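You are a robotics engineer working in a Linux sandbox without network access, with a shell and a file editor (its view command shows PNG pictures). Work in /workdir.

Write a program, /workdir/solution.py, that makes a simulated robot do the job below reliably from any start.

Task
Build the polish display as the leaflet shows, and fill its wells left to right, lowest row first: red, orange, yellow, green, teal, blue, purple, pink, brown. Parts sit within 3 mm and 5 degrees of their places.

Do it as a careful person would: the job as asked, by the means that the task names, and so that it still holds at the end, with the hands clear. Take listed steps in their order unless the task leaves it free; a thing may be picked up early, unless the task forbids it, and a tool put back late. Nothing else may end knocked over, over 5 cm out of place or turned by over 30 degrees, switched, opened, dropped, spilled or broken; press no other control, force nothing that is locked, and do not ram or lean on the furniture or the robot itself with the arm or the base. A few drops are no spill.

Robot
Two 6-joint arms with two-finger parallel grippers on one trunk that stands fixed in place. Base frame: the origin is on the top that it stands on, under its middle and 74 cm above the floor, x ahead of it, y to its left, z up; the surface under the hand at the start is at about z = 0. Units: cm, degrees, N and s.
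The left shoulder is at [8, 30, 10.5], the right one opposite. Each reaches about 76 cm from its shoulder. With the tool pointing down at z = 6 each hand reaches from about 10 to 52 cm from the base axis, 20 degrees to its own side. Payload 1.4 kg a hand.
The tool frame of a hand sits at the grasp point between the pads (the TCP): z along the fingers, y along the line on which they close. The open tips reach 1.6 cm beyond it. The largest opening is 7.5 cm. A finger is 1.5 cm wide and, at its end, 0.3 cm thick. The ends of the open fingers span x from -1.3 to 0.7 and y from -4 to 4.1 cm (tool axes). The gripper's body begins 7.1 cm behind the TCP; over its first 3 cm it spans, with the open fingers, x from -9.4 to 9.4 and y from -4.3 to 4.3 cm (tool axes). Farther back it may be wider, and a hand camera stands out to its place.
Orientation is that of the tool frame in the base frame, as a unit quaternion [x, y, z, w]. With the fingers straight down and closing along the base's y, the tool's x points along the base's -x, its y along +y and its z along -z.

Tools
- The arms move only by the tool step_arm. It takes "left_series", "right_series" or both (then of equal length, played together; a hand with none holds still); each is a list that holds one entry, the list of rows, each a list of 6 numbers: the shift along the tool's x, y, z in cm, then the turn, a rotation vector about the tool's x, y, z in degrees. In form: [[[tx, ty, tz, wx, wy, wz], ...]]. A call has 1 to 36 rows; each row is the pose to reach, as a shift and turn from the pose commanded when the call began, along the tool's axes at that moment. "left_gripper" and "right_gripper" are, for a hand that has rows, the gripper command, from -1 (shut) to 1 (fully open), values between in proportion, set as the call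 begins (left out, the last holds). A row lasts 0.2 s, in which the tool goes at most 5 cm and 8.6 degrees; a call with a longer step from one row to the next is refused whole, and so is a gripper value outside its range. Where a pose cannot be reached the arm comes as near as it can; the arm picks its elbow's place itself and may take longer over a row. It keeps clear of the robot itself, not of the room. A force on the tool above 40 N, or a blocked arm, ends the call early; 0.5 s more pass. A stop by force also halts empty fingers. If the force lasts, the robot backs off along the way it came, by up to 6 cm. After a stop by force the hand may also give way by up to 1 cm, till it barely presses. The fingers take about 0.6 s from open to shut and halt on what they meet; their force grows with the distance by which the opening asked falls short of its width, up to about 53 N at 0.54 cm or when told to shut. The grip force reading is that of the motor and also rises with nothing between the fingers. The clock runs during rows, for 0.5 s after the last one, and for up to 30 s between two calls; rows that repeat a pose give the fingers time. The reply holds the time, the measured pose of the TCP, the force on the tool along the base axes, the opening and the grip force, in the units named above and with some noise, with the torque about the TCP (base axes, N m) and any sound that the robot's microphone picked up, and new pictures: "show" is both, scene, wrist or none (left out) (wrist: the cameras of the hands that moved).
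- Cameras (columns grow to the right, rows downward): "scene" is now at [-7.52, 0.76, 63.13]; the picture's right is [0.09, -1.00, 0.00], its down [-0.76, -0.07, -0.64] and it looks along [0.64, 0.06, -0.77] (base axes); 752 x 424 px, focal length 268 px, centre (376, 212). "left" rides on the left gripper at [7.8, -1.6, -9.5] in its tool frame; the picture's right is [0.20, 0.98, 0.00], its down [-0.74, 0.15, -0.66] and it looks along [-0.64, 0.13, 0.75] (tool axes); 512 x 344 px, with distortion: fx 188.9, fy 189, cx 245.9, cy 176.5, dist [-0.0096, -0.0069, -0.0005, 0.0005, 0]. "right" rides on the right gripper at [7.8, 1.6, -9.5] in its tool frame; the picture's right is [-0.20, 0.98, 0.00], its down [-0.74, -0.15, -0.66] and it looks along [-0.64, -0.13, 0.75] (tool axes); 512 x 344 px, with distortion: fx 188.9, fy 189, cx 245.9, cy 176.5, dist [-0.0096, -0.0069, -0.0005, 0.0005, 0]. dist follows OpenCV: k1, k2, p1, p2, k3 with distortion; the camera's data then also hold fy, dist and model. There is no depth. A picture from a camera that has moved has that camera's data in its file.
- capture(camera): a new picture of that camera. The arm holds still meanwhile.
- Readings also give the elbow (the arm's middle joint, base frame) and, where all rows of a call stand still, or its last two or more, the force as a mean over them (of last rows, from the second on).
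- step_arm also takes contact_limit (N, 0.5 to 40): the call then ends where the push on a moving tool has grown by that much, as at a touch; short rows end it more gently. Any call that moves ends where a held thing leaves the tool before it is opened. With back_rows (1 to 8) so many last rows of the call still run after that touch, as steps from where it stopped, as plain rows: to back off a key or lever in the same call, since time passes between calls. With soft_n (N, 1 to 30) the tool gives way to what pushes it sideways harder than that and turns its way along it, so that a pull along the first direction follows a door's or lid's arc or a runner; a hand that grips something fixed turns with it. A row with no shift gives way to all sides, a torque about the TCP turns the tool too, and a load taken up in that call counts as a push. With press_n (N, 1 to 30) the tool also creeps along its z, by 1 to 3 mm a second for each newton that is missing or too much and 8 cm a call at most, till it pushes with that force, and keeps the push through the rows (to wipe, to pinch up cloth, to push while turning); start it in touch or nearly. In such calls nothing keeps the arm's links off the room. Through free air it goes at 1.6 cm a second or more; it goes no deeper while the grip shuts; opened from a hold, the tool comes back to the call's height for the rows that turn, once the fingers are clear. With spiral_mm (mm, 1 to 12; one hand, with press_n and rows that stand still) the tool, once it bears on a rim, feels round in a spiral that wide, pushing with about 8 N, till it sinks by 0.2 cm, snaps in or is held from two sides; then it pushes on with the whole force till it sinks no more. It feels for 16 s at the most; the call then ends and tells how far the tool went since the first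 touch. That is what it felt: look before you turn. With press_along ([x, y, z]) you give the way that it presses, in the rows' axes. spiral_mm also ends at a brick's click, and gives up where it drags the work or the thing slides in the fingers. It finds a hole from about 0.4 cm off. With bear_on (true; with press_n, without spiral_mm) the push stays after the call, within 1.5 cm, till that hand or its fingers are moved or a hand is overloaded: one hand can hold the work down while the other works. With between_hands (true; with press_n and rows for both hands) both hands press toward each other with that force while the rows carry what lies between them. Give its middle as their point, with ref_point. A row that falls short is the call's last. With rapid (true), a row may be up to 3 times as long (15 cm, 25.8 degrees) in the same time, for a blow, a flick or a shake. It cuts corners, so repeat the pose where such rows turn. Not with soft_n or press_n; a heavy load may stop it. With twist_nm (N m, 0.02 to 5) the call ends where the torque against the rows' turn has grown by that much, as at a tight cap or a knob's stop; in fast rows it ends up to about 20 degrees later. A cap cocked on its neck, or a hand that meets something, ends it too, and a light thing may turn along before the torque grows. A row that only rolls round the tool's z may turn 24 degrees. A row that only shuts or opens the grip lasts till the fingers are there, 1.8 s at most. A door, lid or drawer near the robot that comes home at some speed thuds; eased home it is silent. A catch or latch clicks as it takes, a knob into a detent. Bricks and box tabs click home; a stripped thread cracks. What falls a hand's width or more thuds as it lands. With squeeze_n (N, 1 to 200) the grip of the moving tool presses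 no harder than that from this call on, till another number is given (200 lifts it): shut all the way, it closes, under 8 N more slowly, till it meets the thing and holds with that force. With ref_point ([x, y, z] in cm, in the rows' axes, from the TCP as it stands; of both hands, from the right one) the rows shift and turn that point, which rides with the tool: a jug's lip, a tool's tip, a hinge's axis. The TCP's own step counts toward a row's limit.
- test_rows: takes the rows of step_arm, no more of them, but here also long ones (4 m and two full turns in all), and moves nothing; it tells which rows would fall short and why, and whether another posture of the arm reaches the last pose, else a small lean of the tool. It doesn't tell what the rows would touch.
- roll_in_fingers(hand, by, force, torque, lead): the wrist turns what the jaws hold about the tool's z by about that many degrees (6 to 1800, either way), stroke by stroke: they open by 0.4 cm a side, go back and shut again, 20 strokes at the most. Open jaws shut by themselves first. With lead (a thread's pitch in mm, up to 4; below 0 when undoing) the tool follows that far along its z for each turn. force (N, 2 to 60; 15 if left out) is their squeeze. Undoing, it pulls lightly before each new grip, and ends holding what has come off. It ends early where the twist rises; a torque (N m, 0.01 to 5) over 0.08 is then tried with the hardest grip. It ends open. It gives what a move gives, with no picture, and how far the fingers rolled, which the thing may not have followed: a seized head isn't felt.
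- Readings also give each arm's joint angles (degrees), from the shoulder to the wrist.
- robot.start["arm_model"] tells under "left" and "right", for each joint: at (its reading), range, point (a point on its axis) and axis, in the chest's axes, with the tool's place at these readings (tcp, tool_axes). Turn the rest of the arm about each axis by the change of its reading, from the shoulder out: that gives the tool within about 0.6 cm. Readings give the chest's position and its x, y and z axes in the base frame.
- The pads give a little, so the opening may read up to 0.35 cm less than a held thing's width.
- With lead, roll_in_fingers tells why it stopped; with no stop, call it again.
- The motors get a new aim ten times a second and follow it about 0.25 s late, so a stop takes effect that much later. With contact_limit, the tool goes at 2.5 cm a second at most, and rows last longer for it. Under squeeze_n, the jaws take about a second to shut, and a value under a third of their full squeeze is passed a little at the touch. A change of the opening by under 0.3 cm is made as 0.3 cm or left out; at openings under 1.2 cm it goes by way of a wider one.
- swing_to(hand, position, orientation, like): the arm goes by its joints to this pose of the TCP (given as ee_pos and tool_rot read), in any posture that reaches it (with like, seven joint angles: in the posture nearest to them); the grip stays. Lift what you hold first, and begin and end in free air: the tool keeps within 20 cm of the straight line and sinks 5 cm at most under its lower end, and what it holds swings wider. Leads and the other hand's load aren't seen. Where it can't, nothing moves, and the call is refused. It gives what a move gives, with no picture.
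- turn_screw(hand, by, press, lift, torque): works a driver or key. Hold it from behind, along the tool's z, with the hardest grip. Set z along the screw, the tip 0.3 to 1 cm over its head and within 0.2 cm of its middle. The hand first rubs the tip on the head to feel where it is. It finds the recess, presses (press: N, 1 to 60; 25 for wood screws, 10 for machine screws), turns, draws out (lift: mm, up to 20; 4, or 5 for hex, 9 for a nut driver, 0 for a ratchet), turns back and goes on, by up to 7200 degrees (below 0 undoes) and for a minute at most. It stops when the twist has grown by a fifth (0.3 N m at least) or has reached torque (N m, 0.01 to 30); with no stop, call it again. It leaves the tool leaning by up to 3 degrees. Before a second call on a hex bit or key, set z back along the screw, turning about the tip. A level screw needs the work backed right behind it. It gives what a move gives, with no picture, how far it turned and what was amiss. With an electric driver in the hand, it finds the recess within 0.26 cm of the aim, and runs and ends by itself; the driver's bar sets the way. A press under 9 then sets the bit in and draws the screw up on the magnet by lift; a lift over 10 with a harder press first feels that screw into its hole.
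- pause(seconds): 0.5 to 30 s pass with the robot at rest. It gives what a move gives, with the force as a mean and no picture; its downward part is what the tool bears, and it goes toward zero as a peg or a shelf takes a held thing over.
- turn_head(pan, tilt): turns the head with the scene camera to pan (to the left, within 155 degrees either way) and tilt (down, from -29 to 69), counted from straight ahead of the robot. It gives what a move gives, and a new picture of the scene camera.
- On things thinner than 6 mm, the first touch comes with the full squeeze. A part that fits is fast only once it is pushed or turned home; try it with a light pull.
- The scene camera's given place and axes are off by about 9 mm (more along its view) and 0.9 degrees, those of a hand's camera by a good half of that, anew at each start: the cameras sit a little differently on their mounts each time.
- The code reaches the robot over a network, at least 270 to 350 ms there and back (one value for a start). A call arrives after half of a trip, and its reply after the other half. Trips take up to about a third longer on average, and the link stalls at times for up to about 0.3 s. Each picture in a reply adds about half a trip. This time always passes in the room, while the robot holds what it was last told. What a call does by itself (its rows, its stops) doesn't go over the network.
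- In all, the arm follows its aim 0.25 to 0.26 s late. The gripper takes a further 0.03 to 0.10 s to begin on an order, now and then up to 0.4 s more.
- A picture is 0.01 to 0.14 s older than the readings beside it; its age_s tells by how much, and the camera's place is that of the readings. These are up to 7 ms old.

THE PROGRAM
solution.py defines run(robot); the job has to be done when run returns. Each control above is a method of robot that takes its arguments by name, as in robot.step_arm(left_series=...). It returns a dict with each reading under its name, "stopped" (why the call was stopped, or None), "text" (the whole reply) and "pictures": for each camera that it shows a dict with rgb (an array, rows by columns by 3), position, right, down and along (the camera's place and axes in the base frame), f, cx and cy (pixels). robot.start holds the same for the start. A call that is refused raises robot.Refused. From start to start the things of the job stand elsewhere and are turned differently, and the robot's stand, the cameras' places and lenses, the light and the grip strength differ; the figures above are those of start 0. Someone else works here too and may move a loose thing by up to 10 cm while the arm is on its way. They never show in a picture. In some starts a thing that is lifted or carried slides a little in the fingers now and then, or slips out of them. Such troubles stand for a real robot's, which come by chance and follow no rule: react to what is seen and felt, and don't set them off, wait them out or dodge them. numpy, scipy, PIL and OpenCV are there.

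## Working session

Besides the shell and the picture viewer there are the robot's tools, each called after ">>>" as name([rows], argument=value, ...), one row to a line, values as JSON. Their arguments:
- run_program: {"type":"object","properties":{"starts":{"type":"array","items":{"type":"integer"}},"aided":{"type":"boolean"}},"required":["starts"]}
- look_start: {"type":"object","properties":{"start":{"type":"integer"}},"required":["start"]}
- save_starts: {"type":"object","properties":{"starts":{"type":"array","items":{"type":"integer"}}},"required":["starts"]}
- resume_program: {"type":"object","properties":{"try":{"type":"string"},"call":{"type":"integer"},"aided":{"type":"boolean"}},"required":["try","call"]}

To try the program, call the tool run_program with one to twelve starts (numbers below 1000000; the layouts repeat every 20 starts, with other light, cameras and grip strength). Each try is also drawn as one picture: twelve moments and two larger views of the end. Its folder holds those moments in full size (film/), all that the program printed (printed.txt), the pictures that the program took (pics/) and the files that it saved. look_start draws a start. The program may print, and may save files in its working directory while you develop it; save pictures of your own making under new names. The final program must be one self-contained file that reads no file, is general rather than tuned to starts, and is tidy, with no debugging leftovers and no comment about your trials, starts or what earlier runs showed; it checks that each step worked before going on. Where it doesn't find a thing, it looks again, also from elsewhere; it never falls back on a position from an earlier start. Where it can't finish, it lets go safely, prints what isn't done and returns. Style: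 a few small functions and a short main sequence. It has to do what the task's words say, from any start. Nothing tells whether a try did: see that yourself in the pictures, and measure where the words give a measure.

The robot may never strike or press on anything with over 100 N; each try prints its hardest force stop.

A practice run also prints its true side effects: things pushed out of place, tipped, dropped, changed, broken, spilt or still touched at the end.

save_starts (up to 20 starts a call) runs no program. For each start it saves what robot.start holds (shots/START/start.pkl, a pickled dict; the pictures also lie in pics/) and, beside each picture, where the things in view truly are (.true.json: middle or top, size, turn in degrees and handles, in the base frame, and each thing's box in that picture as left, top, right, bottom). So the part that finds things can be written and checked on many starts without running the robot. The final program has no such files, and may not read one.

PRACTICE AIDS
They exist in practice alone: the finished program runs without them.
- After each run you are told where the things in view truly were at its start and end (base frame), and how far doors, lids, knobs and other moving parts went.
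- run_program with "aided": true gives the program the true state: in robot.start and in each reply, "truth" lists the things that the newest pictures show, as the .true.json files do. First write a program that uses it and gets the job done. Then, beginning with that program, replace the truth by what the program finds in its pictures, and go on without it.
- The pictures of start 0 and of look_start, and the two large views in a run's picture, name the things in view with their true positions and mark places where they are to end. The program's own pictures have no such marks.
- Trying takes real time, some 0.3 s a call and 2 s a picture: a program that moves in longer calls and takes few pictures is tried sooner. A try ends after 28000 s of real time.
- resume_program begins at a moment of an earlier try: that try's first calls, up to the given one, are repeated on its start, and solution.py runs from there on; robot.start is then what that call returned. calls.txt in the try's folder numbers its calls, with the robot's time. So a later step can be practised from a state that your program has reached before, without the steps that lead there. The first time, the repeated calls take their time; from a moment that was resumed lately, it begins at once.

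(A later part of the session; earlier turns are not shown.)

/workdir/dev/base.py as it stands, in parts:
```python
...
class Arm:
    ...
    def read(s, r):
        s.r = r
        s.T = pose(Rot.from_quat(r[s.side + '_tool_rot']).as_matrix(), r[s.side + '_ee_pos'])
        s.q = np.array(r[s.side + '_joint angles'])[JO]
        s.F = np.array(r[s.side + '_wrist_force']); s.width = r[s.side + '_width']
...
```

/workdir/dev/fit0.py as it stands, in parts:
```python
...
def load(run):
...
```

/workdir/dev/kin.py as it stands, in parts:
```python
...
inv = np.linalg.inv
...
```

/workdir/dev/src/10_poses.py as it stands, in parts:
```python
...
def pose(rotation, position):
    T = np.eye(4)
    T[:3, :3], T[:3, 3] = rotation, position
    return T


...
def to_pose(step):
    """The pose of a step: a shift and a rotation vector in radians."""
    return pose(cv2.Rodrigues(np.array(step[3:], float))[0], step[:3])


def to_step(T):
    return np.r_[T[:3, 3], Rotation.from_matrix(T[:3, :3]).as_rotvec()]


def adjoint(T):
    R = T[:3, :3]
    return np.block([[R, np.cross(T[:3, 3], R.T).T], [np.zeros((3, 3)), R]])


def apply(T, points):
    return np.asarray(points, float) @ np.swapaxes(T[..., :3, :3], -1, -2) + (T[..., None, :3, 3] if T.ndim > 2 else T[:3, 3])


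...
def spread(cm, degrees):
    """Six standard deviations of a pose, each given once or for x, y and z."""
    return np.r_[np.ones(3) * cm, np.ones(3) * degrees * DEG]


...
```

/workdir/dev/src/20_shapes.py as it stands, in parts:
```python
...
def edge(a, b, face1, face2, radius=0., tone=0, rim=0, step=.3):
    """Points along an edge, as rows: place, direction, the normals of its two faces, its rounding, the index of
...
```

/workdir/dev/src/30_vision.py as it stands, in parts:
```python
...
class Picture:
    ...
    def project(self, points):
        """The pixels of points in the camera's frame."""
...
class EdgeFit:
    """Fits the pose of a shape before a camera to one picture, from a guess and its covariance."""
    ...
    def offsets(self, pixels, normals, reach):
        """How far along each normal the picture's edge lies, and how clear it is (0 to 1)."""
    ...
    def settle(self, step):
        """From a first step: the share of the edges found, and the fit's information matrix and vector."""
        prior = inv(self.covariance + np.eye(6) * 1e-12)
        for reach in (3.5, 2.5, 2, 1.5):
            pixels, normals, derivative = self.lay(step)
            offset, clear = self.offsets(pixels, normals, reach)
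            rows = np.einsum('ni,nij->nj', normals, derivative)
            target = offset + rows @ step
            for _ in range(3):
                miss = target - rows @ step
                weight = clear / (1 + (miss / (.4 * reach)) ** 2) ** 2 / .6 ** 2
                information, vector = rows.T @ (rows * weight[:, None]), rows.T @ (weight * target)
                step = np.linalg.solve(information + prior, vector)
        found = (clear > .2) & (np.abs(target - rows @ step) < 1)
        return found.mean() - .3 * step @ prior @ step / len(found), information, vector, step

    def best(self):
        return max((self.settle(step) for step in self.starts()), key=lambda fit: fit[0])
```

View /workdir/start0/pics/000_scene.png

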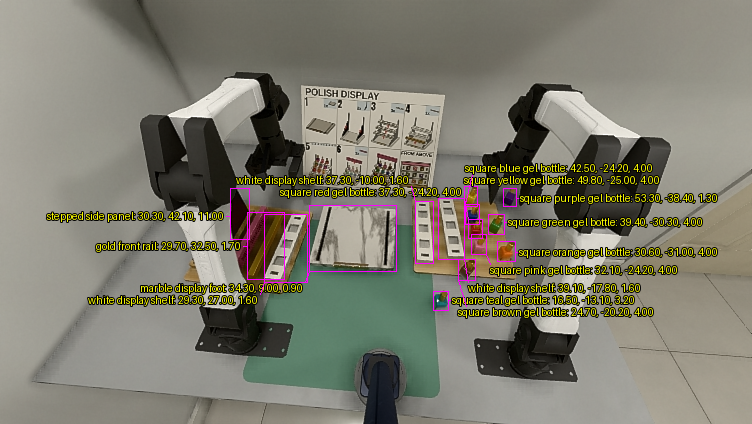

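```bash
cd /workdir; python3 - <<'E'
import cv2,numpy as np,pickle
ims=[]
for s in (0,5,9):
  row=[]
  for c in ('left','right'):
    d=pickle.load(open(f'shots/{s}/start.pkl','rb')); p=d['pictures'][c]
    im=p['rgb'][120:344,110:390,::-1]; im=(255*(im/255.)**.6).astype(np.uint8)
    row.append(cv2.resize(im,None,fx=2.2,fy=2.2,interpolation=cv2.INTER_CUBIC))
    print(s,c,{k:v for k,v in p.items() if k not in('rgb','position','right','down','along')},d[c+'_width'])
  ims.append(np.hstack(row))
cv2.imwrite('pics/a.png',np.vstack(ims[:2]))
print(d.keys())
E
```

```text
0 left {'f': 188.9, 'cx': 245.9, 'cy': 176.5, 'fy': 189.0, 'dist': array([-0.0096, -0.0069, -0.0005,  0.0005,  0.    ]), 'model': 'radial', 'age_s': 0.099} 7.5
0 right {'f': 188.9, 'cx': 245.9, 'cy': 176.5, 'fy': 189.0, 'dist': array([-0.0096, -0.0069, -0.0005,  0.0005,  0.    ]), 'model': 'radial', 'age_s': 0.113} 7.5
5 left {'f': 188.9, 'cx': 245.9, 'cy': 176.5, 'fy': 189.0, 'dist': array([-0.0096, -0.0069, -0.0005,  0.0005,  0.    ]), 'model': 'radial', 'age_s': 0.02} 7.51
5 right {'f': 188.9, 'cx': 245.9, 'cy': 176.5, 'fy': 189.0, 'dist': array([-0.0096, -0.0069, -0.0005,  0.0005,  0.    ]), 'model': 'radial', 'age_s': 0.041} 7.51
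9 left {'f': 188.9, 'cx': 245.9, 'cy': 176.5, 'fy': 189.0, 'dist': array([-0.0096, -0.0069, -0.0005,  0.0005,  0.    ]), 'model': 'radial', 'age_s': 0.113} 7.49
9 right {'f': 188.9, 'cx': 245.9, 'cy': 176.5, 'fy': 189.0, 'dist': array([-0.0096, -0.0069, -0.0005,  0.0005,  0.    ]), 'model': 'radial', 'age_s': 0.107} 7.49
dict_keys(['stopped', 'text', 'clock', 'left_ee_pos', 'left_tool_rot', 'left_wrist_force', 'left_torque', 'left_width', 'left_finger_force', 'left_joint angles', 'left_elbow', 'right_ee_pos', 'right_tool_rot', 'right_wrist_force', 'right_torque', 'right_width', 'right_finger_force', 'right_joint angles', 'right_elbow', 'chest position', 'chest axes', 'head pan, tilt', 'pictures', 'arm_model'])
```

View /workdir/pics/a.png

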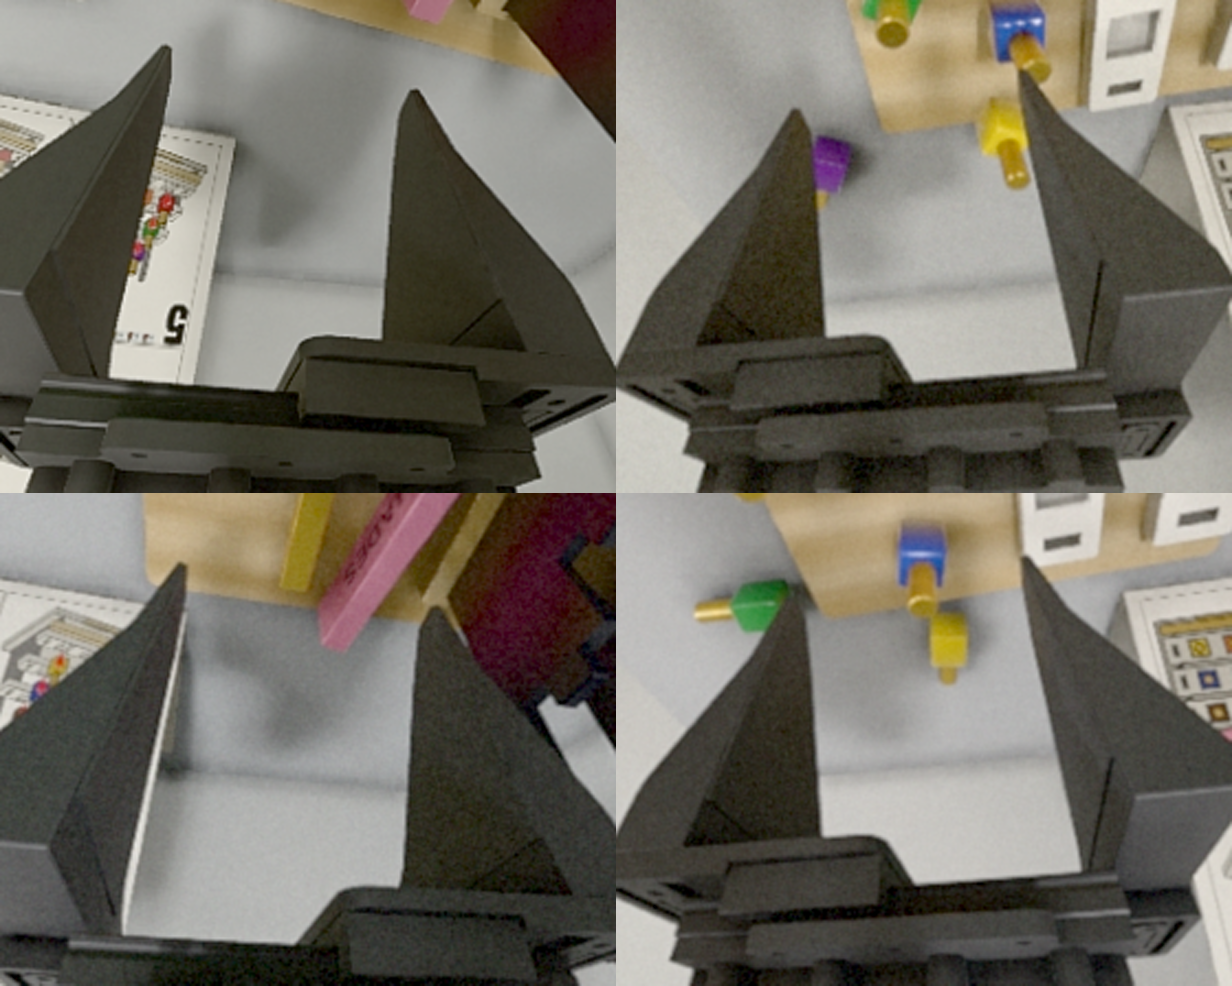

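```bash
cd /workdir; cat > dev/lib.py <<'E'
import glob,pickle,json,sys,os,time
for _f in sorted(glob.glob('/workdir/dev/src/*.py')): exec(compile(open(_f).read(),_f,'exec'))
np.set_printoptions(precision=2,suppress=True,linewidth=170)
def start(s): return pickle.load(open(f'/workdir/shots/{s}/start.pkl','rb'))
def truth(s):
    T={}
    for c in ['scene','left','right']:
        for t in json.load(open(f'/workdir/shots/{s}/pics/000_{c}.true.json'))['things']: T[(t['name'],tuple(t['centre']))]=t
    return list(T.values())
def canvas(rgb,k=3,gamma=.7): return cv2.resize((255*(np.clip(rgb[...,::-1],0,255)/255.)**gamma).astype(np.uint8),None,fx=k,fy=k,interpolation=cv2.INTER_CUBIC)
def dots(im,px,k=3,col=(0,0,255),r=1):
    for p in px: cv2.circle(im,tuple(int(round(v*16)) for v in (p+.5)*k-.5),int(r*16),col,-1,cv2.LINE_AA,4)
def cam_pose(p): return pose(Rotation.from_matrix(np.c_[p['right'],p['down'],p['along']]).as_matrix(),p['position'])
def tool_pose(r,side): return pose(Rotation.from_quat(r[side+'_tool_rot']).as_matrix(),r[side+'_ee_pos'])
def grid(ims,cols,out='/workdir/pics/a.png'):
    h=max(i.shape[0] for i in ims); w=max(i.shape[1] for i in ims)
    ims=[cv2.copyMakeBorder(i,0,h-i.shape[0],0,w-i.shape[1],0) for i in ims]
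    while len(ims)%cols: ims.append(ims[0]*0)
    cv2.imwrite(out,np.vstack([np.hstack(ims[i:i+cols]) for i in range(0,len(ims),cols)]))
E
cat > dev/t9.py <<'E'
exec(open('/workdir/dev/lib.py').read())
from scipy.optimize import least_squares
# polyline on +y finger: far inner root, far inner tip, near inner tip, near outer tip, bend, root
P0=np.array([(-4.5,0,-2),(-.5,0,1.55),(.7,0,1.55),(.7,.25,1.55),(.7,.65,-1.2),(.7,2,-4.2)])
SEG=[(0,1,(1,1,-1)),(1,2,(0,1,-1)),(2,3,(0,0,-1)),(3,4,(0,-1,0)),(4,5,(0,-1,0))]
def fedges(P,w):
    rows=[]
    for s in (1,-1):
        for a,b,inw in SEG:
            e=edge(P[a],P[b],X,X,step=.2)[:,:6]
            e=np.c_[e,np.tile(inw,(len(e),1)),np.zeros(len(e))]; e[:,1]+=w/2; e[:,[1,4,7]]*=s; rows.append(e)
    return np.vstack(rows)
ims=[];M=[]
for s in range(20):
  d=start(s)
  for c in ('left','right'):
    p=d['pictures'][c]; pic=Picture(p,None); m=inv(tool_pose(d,c))@cam_pose(p); M.append(m)
    A=adjoint(m); cov=A@np.diag(spread(.35,.5)**2)@A.T
    t=time.time(); f=EdgeFit(pic,fedges(P0,7.5),('black',),inv(m),cov); sc,I,v,step=f.best()
    m2=inv(inv(m)@to_pose(step)); e=to_step(inv(m)@m2)
    print(s,c,'%.2f'%sc,m2[:3,3]-m[:3,3],e[3:]/DEG,'%.2f'%(time.time()-t))
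    im=canvas(p['rgb']); dots(im,f.lay(step)[0]); ims.append(im[390:900,300:1200])
grid(ims[:2]+ims[10:14],2)
M=np.array(M); print(M[::2].mean(0).round(4).tolist(),M[1::2].mean(0).round(4).tolist(),M[::2].std(0))
E
python3 dev/t9.py
```

```text
0 left 0.75 [-0.28  0.27  0.41] [ 0.01 -0.11 -0.33] 0.02
0 right 0.69 [ 0.67  0.39 -0.08] [0.3  0.26 0.45] 0.02
1 left 0.75 [0.4  0.07 0.24] [ 0.3  -0.04  0.26] 0.02
1 right 0.73 [-0.42 -0.04 -0.32] [0.21 0.18 0.41] 0.02
2 left 0.59 [ 0.44 -0.18  0.28] [-0.05  0.    0.02] 0.02
2 right 0.67 [-0.03  0.05 -0.2 ] [-0.34 -0.18 -0.14] 0.02
3 left 0.74 [-0.02  0.24  0.16] [-0.08  0.03 -0.04] 0.02
3 right 0.71 [-0.43 -0.19  0.06] [-0.21  0.05  0.54] 0.02
4 left 0.63 [0.16 0.45 0.04] [0.05 0.44 0.21] 0.02
4 right 0.70 [ 0.3  -0.04 -0.63] [ 0.03 -0.07  0.29] 0.02
5 left 0.51 [-0.04 -0.27  1.12] [ 0.69 -0.08  0.09] 0.02
5 right 0.70 [0.31 0.32 0.09] [0.13 0.23 0.44] 0.02
6 left 0.76 [0.05 0.36 0.34] [ 0.41 -0.12 -0.51] 0.02
6 right 0.73 [ 0.28 -0.14 -0.44] [ 0.05 -0.03  0.27] 0.01
7 left 0.77 [ 0.14  0.09 -0.14] [ 0.28  0.18 -0.17] 0.02
7 right 0.72 [-0.16  0.11  0.51] [ 0.19 -0.18 -0.22] 0.02
8 left 0.74 [-0.64  0.15  0.78] [-0.03  0.01  0.2 ] 0.02
8 right 0.71 [-0.3  -0.07  1.05] [ 0.14 -0.1   0.29] 0.02
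9 left 0.73 [0.41 0.02 0.19] [ 0.26  0.21 -0.07] 0.02
9 right 0.75 [ 0.78 -0.24 -0.25] [0.29 0.05 0.54] 0.02
10 left 0.75 [ 0.52 -0.11 -0.  ] [ 0.26 -0.09  0.02] 0.02
10 right 0.76 [ 0.28 -0.06 -0.65] [ 0.18 -0.01  0.23] 0.02
11 left 0.58 [-0.64  0.21  1.33] [ 0.36  0.03 -0.45] 0.02
11 right 0.70 [-0.41 -0.37  0.32] [ 0.03 -0.45 -0.51] 0.02
12 left 0.74 [0.47 0.13 0.15] [0.27 0.34 0.07] 0.02
12 right 0.70 [0.17 0.17 0.69] [0.31 0.12 0.43] 0.02
13 left 0.76 [0.15 0.03 0.02] [ 0.12  0.14 -0.1 ] 0.02
13 right 0.72 [ 0.01  0.07 -0.03] [ 0.1  -0.02  0.3 ] 0.02
14 left 0.73 [0.01 0.15 0.28] [ 0.67  0.03 -0.26] 0.02
14 right 0.74 [ 0.66  0.07 -0.05] [0.17 0.14 0.47] 0.02
15 left 0.54 [0.09 0.27 0.46] [-0.06  0.28  0.02] 0.02
15 right 0.72 [ 0.08  0.05 -0.  ] [-0.    0.62  1.  ] 0.02
16 left 0.72 [ 0.43 -0.26  0.48] [0.02 0.01 0.  ] 0.02
16 right 0.68 [-0.29 -0.45  0.43] [ 0.07 -0.04  0.33] 0.02
17 left 0.77 [-0.47 -0.19  0.02] [ 0.15 -0.01  0.23] 0.02
17 right 0.73 [0.33 0.35 0.  ] [0.24 0.14 0.  ] 0.02
18 left 0.71 [-0.25 -0.05  0.59] [-0.15  0.04  0.08] 0.02
18 right 0.64 [-0.48 -0.31  0.15] [-0.16 -0.06  0.31] 0.02
19 left 0.71 [-0.06 -0.37  0.52] [0.43 0.07 0.3 ] 0.02
19 right 0.74 [-0.28  0.03  0.29] [-0.27  0.13  0.22] 0.02
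[[0.2024, -0.7392, -0.6423, 7.7688], [0.9793, 0.1523, 0.1334, -1.6106], [-0.0008, -0.656, 0.7548, -9.5884], [0.0, 0.0, 0.0, 1.0]] [[-0.2026, -0.739, -0.6425, 7.7896], [0.9793, -0.1527, -0.1331, 1.6219], [0.0003, -0.6561, 0.7546, -9.4173], [0.0, 0.0, 0.0, 1.0]] [[0.   0.   0.   0.04]
 [0.   0.   0.   0.04]
 [0.   0.   0.   0.02]
 [0.   0.   0.   0.  ]]
```

View /workdir/pics/a.png

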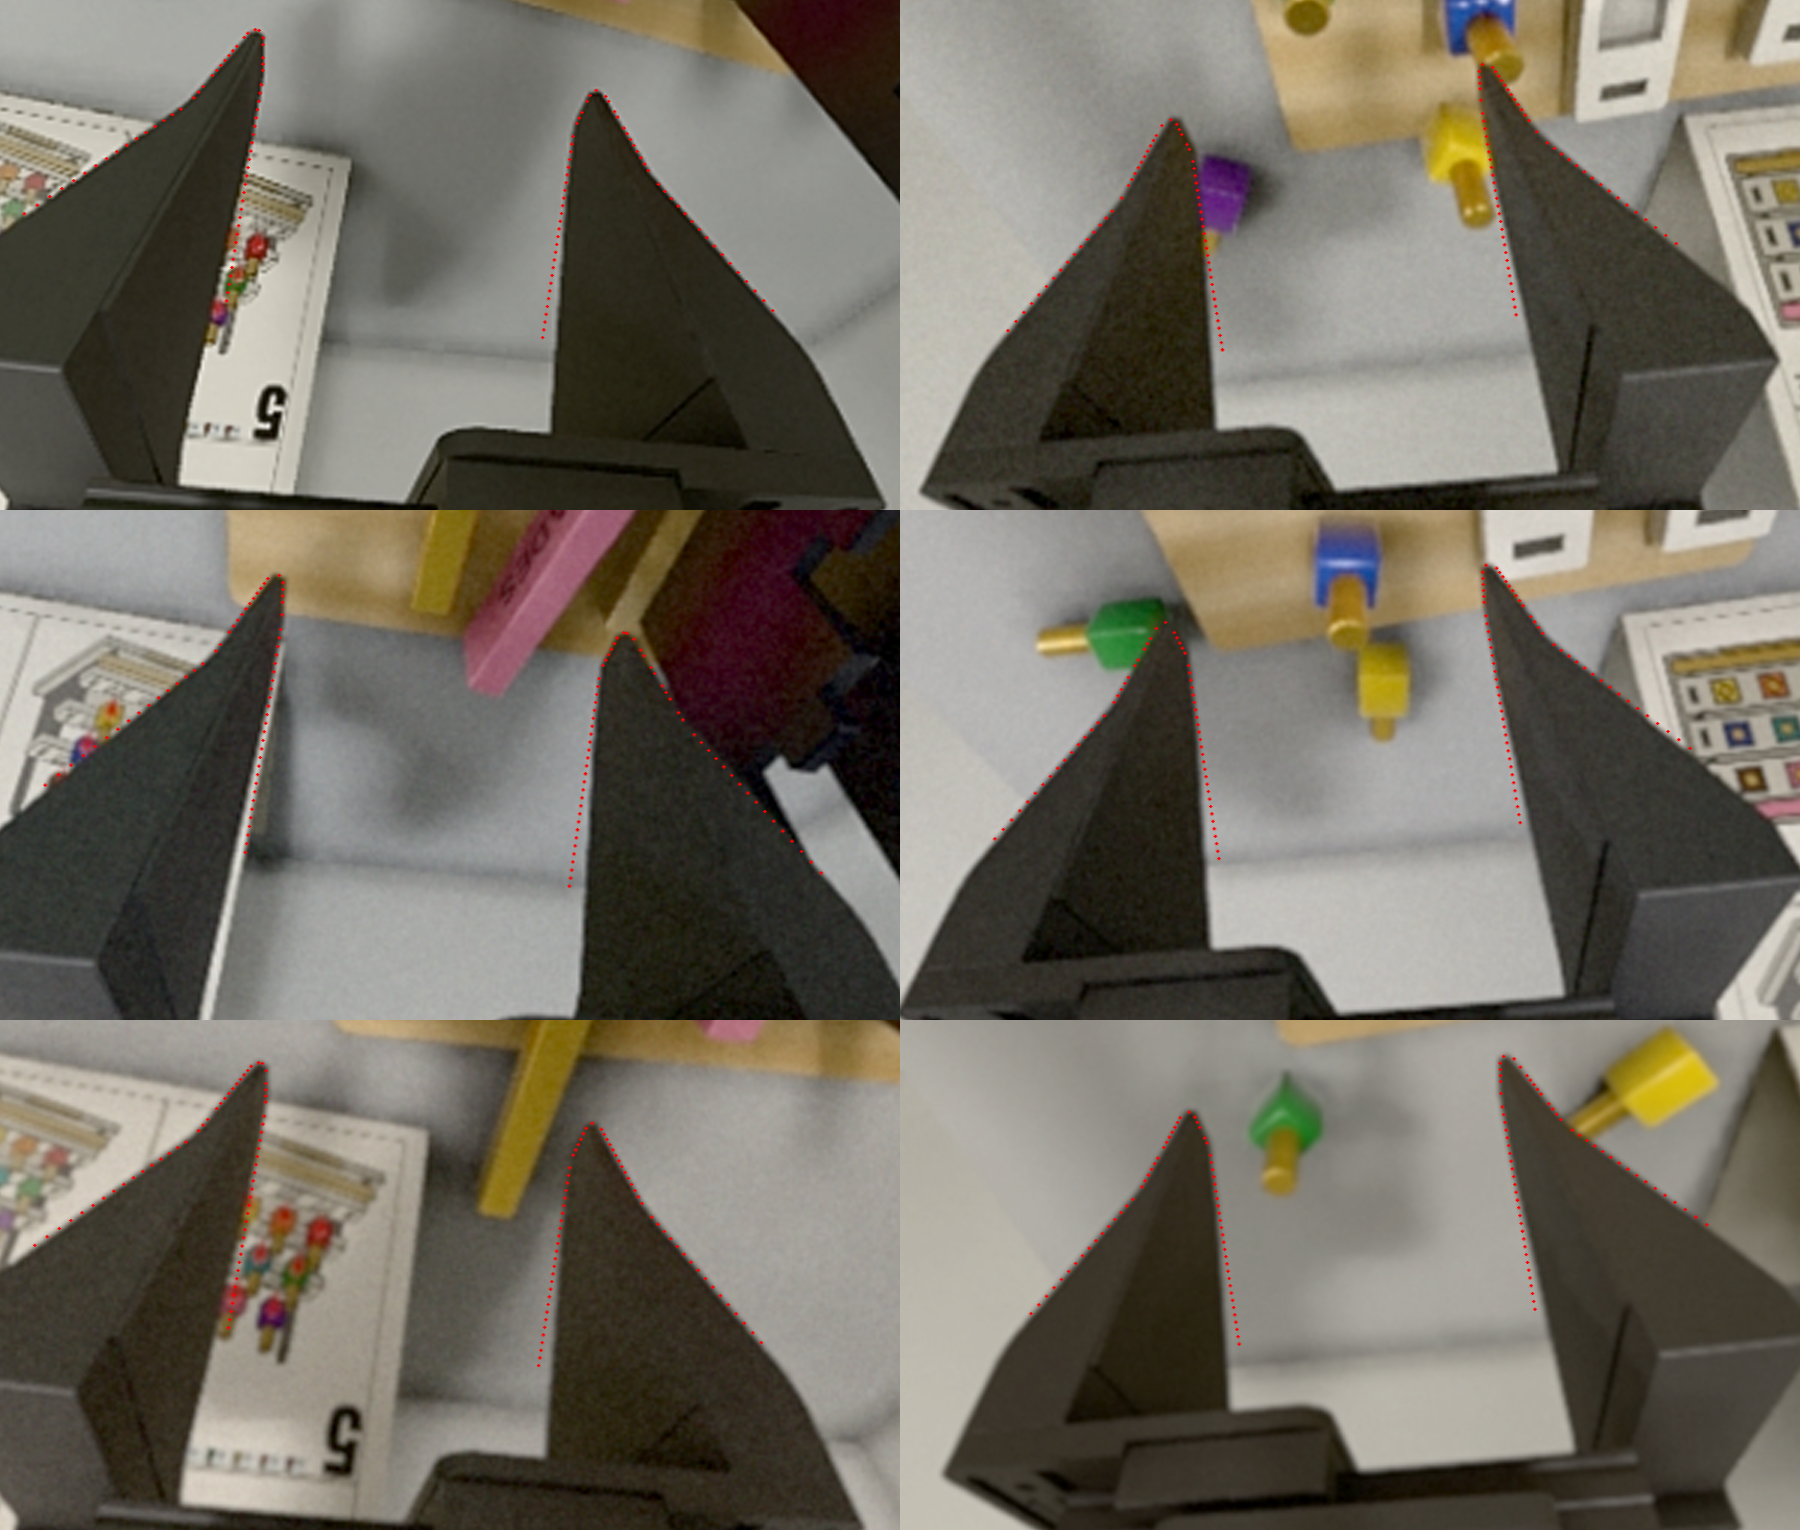

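```bash
cd /workdir; cat > dev/t10.py <<'E'
exec(open('/workdir/dev/lib.py').read())
from scipy.optimize import least_squares
for run in ('004_start0','004_start3'):
  st,LOG=pickle.load(open(f'runs/{run}/log.pkl','rb'))
  for c in ('left','right'):
    rs=[st]+[r for s,cmd,r in LOG if c in r.get('pictures',{}) and c+'_ee_pos' in r]
    M=np.array([inv(tool_pose(r,c))@cam_pose(r['pictures'][c]) for r in rs])
    R=np.array([tool_pose(r,c)[:3,:3] for r in rs])
    A=np.concatenate([np.tile(np.eye(3),(len(rs),1,1)),R.transpose(0,2,1)],2).reshape(-1,6); x=np.linalg.lstsq(A,M[:,:3,3].ravel())[0]
    print(run,c,len(rs),M[:,:3,3].mean(0),M[:,:3,3].std(0).round(3),'tool+base',x,(A@x-M[:,:3,3].ravel()).std().round(4), np.array([to_step(inv(M[0])@m)[3:]/DEG for m in M]).std(0))
print(LOG[3][2]['text'])
E
python3 dev/t10.py
cat > dev/t11.py <<'E'
exec(open('/workdir/dev/lib.py').read())
from scipy.optimize import least_squares
P=np.array([(-3.9,.2,-1.5),(-.5,0,1.55),(.7,0,1.55),(.7,.25,1.55),(.7,.65,-1.2),(.7,2,-4.2)])
SEG=[(0,1,(1,1,-1),22),(1,2,(0,1,-1),6),(2,3,(0,0,-1),2),(3,4,(0,-1,0),14),(4,5,(0,-1,0),16)]
def fedges(P,w):
    rows=[]
    for s in (1,-1):
        for a,b,inw,n in SEG:
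            e=edge(P[a],P[b],X,X,step=norm(P[a]-P[b])/n)[:,:6]
            e=np.c_[e,np.tile(inw,(len(e),1)),np.zeros(len(e))]; e[:,1]+=w/2; e[:,[1,4,7]]*=s; rows.append(e)
    return np.vstack(rows)
D=[]
for s in range(20):
  d=start(s)
  for c,sg in (('left',1),('right',-1)):
    p=d['pictures'][c]; m=inv(tool_pose(d,c))@cam_pose(p); m[:3,3]=(7.78,-1.615*sg,-9.5); D.append((Picture(p,None),m,p['rgb']))
free=[(0,0),(0,1),(1,0),(1,2),(3,1),(4,1),(4,2),(5,1),(3,2)]
for it in range(5):
  obs=[];E=[]
  for pic,m,_ in D:
    A=adjoint(m); cov=A@np.diag(spread(.35,.45)**2)@A.T
    f=EdgeFit(pic,fedges(P,7.5),('black',),inv(m),cov); f.edges=fedges(P,7.5); sc,I,v,step=f.best()
    px,n,der=f.lay(step); off,cl=f.offsets(px,n,3); obs.append((pic,inv(m)@to_pose(step),px+off[:,None]*n,n,cl,der,step,cov)); m2=inv(inv(m)@to_pose(step)); E.append(np.r_[m2[:3,3]-m[:3,3],to_step(inv(m)@m2)[3:]/DEG,sc])
  E=np.array(E); print('mean',E.mean(0),'std',E.std(0), 'L',E[::2].mean(0),'R',E[1::2].mean(0))
  def mk(x):
    Q=P.copy()
    for k,(i,j) in enumerate(free): Q[i,j]+=x[k]
    Q[2,2]=Q[3,2]; return Q
  def res(x):
    e=fedges(mk(x),7.5); out=[x*[3,1,3,10,3,1,1,1,30]]
    for pic,T,tp,n,cl,der,step,cov in obs:
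        r=((tp-pic.project(apply(T,e[:,:3])))*n).sum(1); J=np.einsum('ni,nij->nj',n,der); w=cl/(1+r0[id(tp)]**2)**2/.6**2; pr=inv(cov)
        ds=np.linalg.solve(J.T@(J*w[:,None])+pr,J.T@(w*r)-pr@step); out+=[(r-J@ds)*np.sqrt(w),np.linalg.cholesky(pr).T@(step+ds)]
    return np.concatenate(out)
  e=fedges(P,7.5); r0={id(o[2]):((o[2]-o[0].project(apply(o[1],e[:,:3])))*o[3]).sum(1) for o in obs}
  x=least_squares(res,np.zeros(len(free))).x; P=mk(x); print(P.round(2).tolist())
print(np.median([r0[id(o[2])] for o in obs[::2]],0).round(1))
E
python3 dev/t11.py
```

```text
004_start0 left 35 [ 7.79 -1.61 -9.58] [0.02 0.02 0.01] tool+base [ 7.78 -1.63 -9.48 -0.03  0.05  0.08] 0.0148 [0.06 0.06 0.06]
004_start0 right 35 [ 7.81  1.59 -9.43] [0.03 0.02 0.02] tool+base [ 7.79  1.61 -9.52  0.01 -0.01 -0.09] 0.0162 [0.06 0.05 0.04]
004_start3 left 35 [ 7.8  -1.6  -9.61] [0.03 0.03 0.02] tool+base [ 7.79 -1.62 -9.51 -0.03  0.04  0.09] 0.0184 [0.05 0.05 0.04]
004_start3 right 35 [ 7.82  1.58 -9.43] [0.02 0.03 0.02] tool+base [ 7.78  1.61 -9.46 -0.01 -0.03 -0.06] 0.0181 [0.05 0.06 0.04]
clock: 6.8
left_ee_pos: [44.27, 11.73, 15.82]
left_tool_rot: [0.594, 0.798, 0.022, 0.101]
left_wrist_force: [-6.7, 2.2, -2.4]
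left_torque: [-0.06, 0.0, -0.03]
left_width: 7.5
left_finger_force: 0.1
left_joint angles: [30.0, 32.9, 0.0, 54.2, 81.1, 91.1, -43.5]
left_elbow: [20.1, 21.8, 32.72]
right_ee_pos: [39.81, -29.78, 13.1]
right_tool_rot: [0.001, 1.0, 0.002, 0.0]
right_wrist_force: [-0.5, 0.2, -0.4]
right_torque: [-0.01, 0.04, 0.0]
right_width: 7.5
right_finger_force: 0.0
right_joint angles: [0.2, 24.9, 0.0, 72.8, 82.3, 89.8, 0.3]
right_elbow: [19.11, -29.9, 34.5]
left joints allow a turn about the tool's z of: [70.0, -170.0]
chest position: [0.01, 0.0, 10.49]
chest axes: [[1.0, 0.0, 0.0], [0.0, 1.0, 0.0], [0.0, 0.0, 1.0]]
head pan, tilt: [17.7, 55.2]
mean [0.13 0.02 0.07 0.03 0.08 0.11 0.91] std [0.38 0.24 0.41 0.2  0.41 0.32 0.05] L [ 0.11  0.13  0.16  0.07 -0.29  0.15  0.91] R [ 0.15 -0.09 -0.01 -0.    0.45  0.06  0.92]
[[-3.23, 0.11, -1.5], [-0.5, 0.0, 1.57], [0.7, 0.0, 1.53], [0.7, 0.26, 1.53], [0.7, 0.73, -1.15], [0.7, 2.01, -4.2]]
mean [0.17 0.   0.06 0.05 0.14 0.1  0.96] std [0.38 0.24 0.42 0.25 0.17 0.31 0.05] L [0.15 0.04 0.14 0.06 0.09 0.12 0.95] R [ 0.19 -0.03 -0.03  0.03  0.19  0.08  0.97]
[[-3.2, 0.1, -1.5], [-0.5, 0.0, 1.55], [0.7, 0.0, 1.52], [0.7, 0.27, 1.52], [0.7, 0.74, -1.16], [0.7, 2.01, -4.2]]
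mean [0.18 0.   0.04 0.07 0.14 0.1  0.96] std [0.38 0.24 0.42 0.25 0.16 0.31 0.05] L [0.16 0.03 0.13 0.07 0.13 0.12 0.95] R [ 0.19 -0.02 -0.05  0.06  0.15  0.08  0.97]
[[-3.19, 0.1, -1.5], [-0.49, 0.0, 1.54], [0.7, 0.0, 1.51], [0.7, 0.27, 1.51], [0.7, 0.75, -1.17], [0.7, 2.01, -4.2]]
mean [0.18 0.   0.03 0.07 0.14 0.1  0.96] std [0.38 0.24 0.42 0.25 0.16 0.31 0.05] L [0.16 0.02 0.12 0.07 0.14 0.12 0.95] R [ 0.19 -0.02 -0.06  0.06  0.14  0.08  0.97]
[[-3.18, 0.1, -1.5], [-0.49, 0.0, 1.53], [0.7, 0.0, 1.51], [0.7, 0.27, 1.51], [0.7, 0.75, -1.18], [0.7, 2.01, -4.2]]
mean [0.18 0.   0.02 0.06 0.14 0.1  0.96] std [0.38 0.24 0.42 0.25 0.16 0.31 0.05] L [0.16 0.03 0.11 0.07 0.14 0.12 0.95] R [ 0.2  -0.02 -0.06  0.05  0.14  0.08  0.97]
[[-3.17, 0.1, -1.5], [-0.49, 0.0, 1.53], [0.7, 0.0, 1.5], [0.7, 0.27, 1.5], [0.7, 0.75, -1.18], [0.7, 2.0, -4.2]]
[ 0.1  0.1  0.1  0.1  0.  -0.1 -0.1 -0.1 -0.1 -0.1 -0.2 -0.2 -0.3 -0.1 -0.1 -0.1  0.   0.1  0.1  0.1  0.2  0.4  0.1 -0.1 -0.1 -0.1 -0.  -0.   0.2  0.1 -0.  -0.  -0.
  0.  -0.   0.  -0.  -0.  -0.   0.   0.  -0.   0.   0.  -0.   0.   0.  -0.  -0.  -0.  -0.  -0.  -0.  -0.  -0.  -0.  -0.  -0.  -0.1 -0.   0.4  0.3  0.2  0.2  0.1  0.1
  0.  -0.  -0.  -0.1 -0.2 -0.2 -0.2 -0.2 -0.2 -0.1 -0.   0.   0.1  0.1  0.1  0.2  0.1  0.1  0.   0.   0.   0.1 -0.  -0.1  0.   0.   0.   0.  -0.  -0.  -0.   0.   0.
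  0.   0.   0.   0.  -0.  -0.   0.   0.   0.   0.  -0.  -0.   0.   0.   0.   0.  -0.   0.   0.   0.  -0. ]
```

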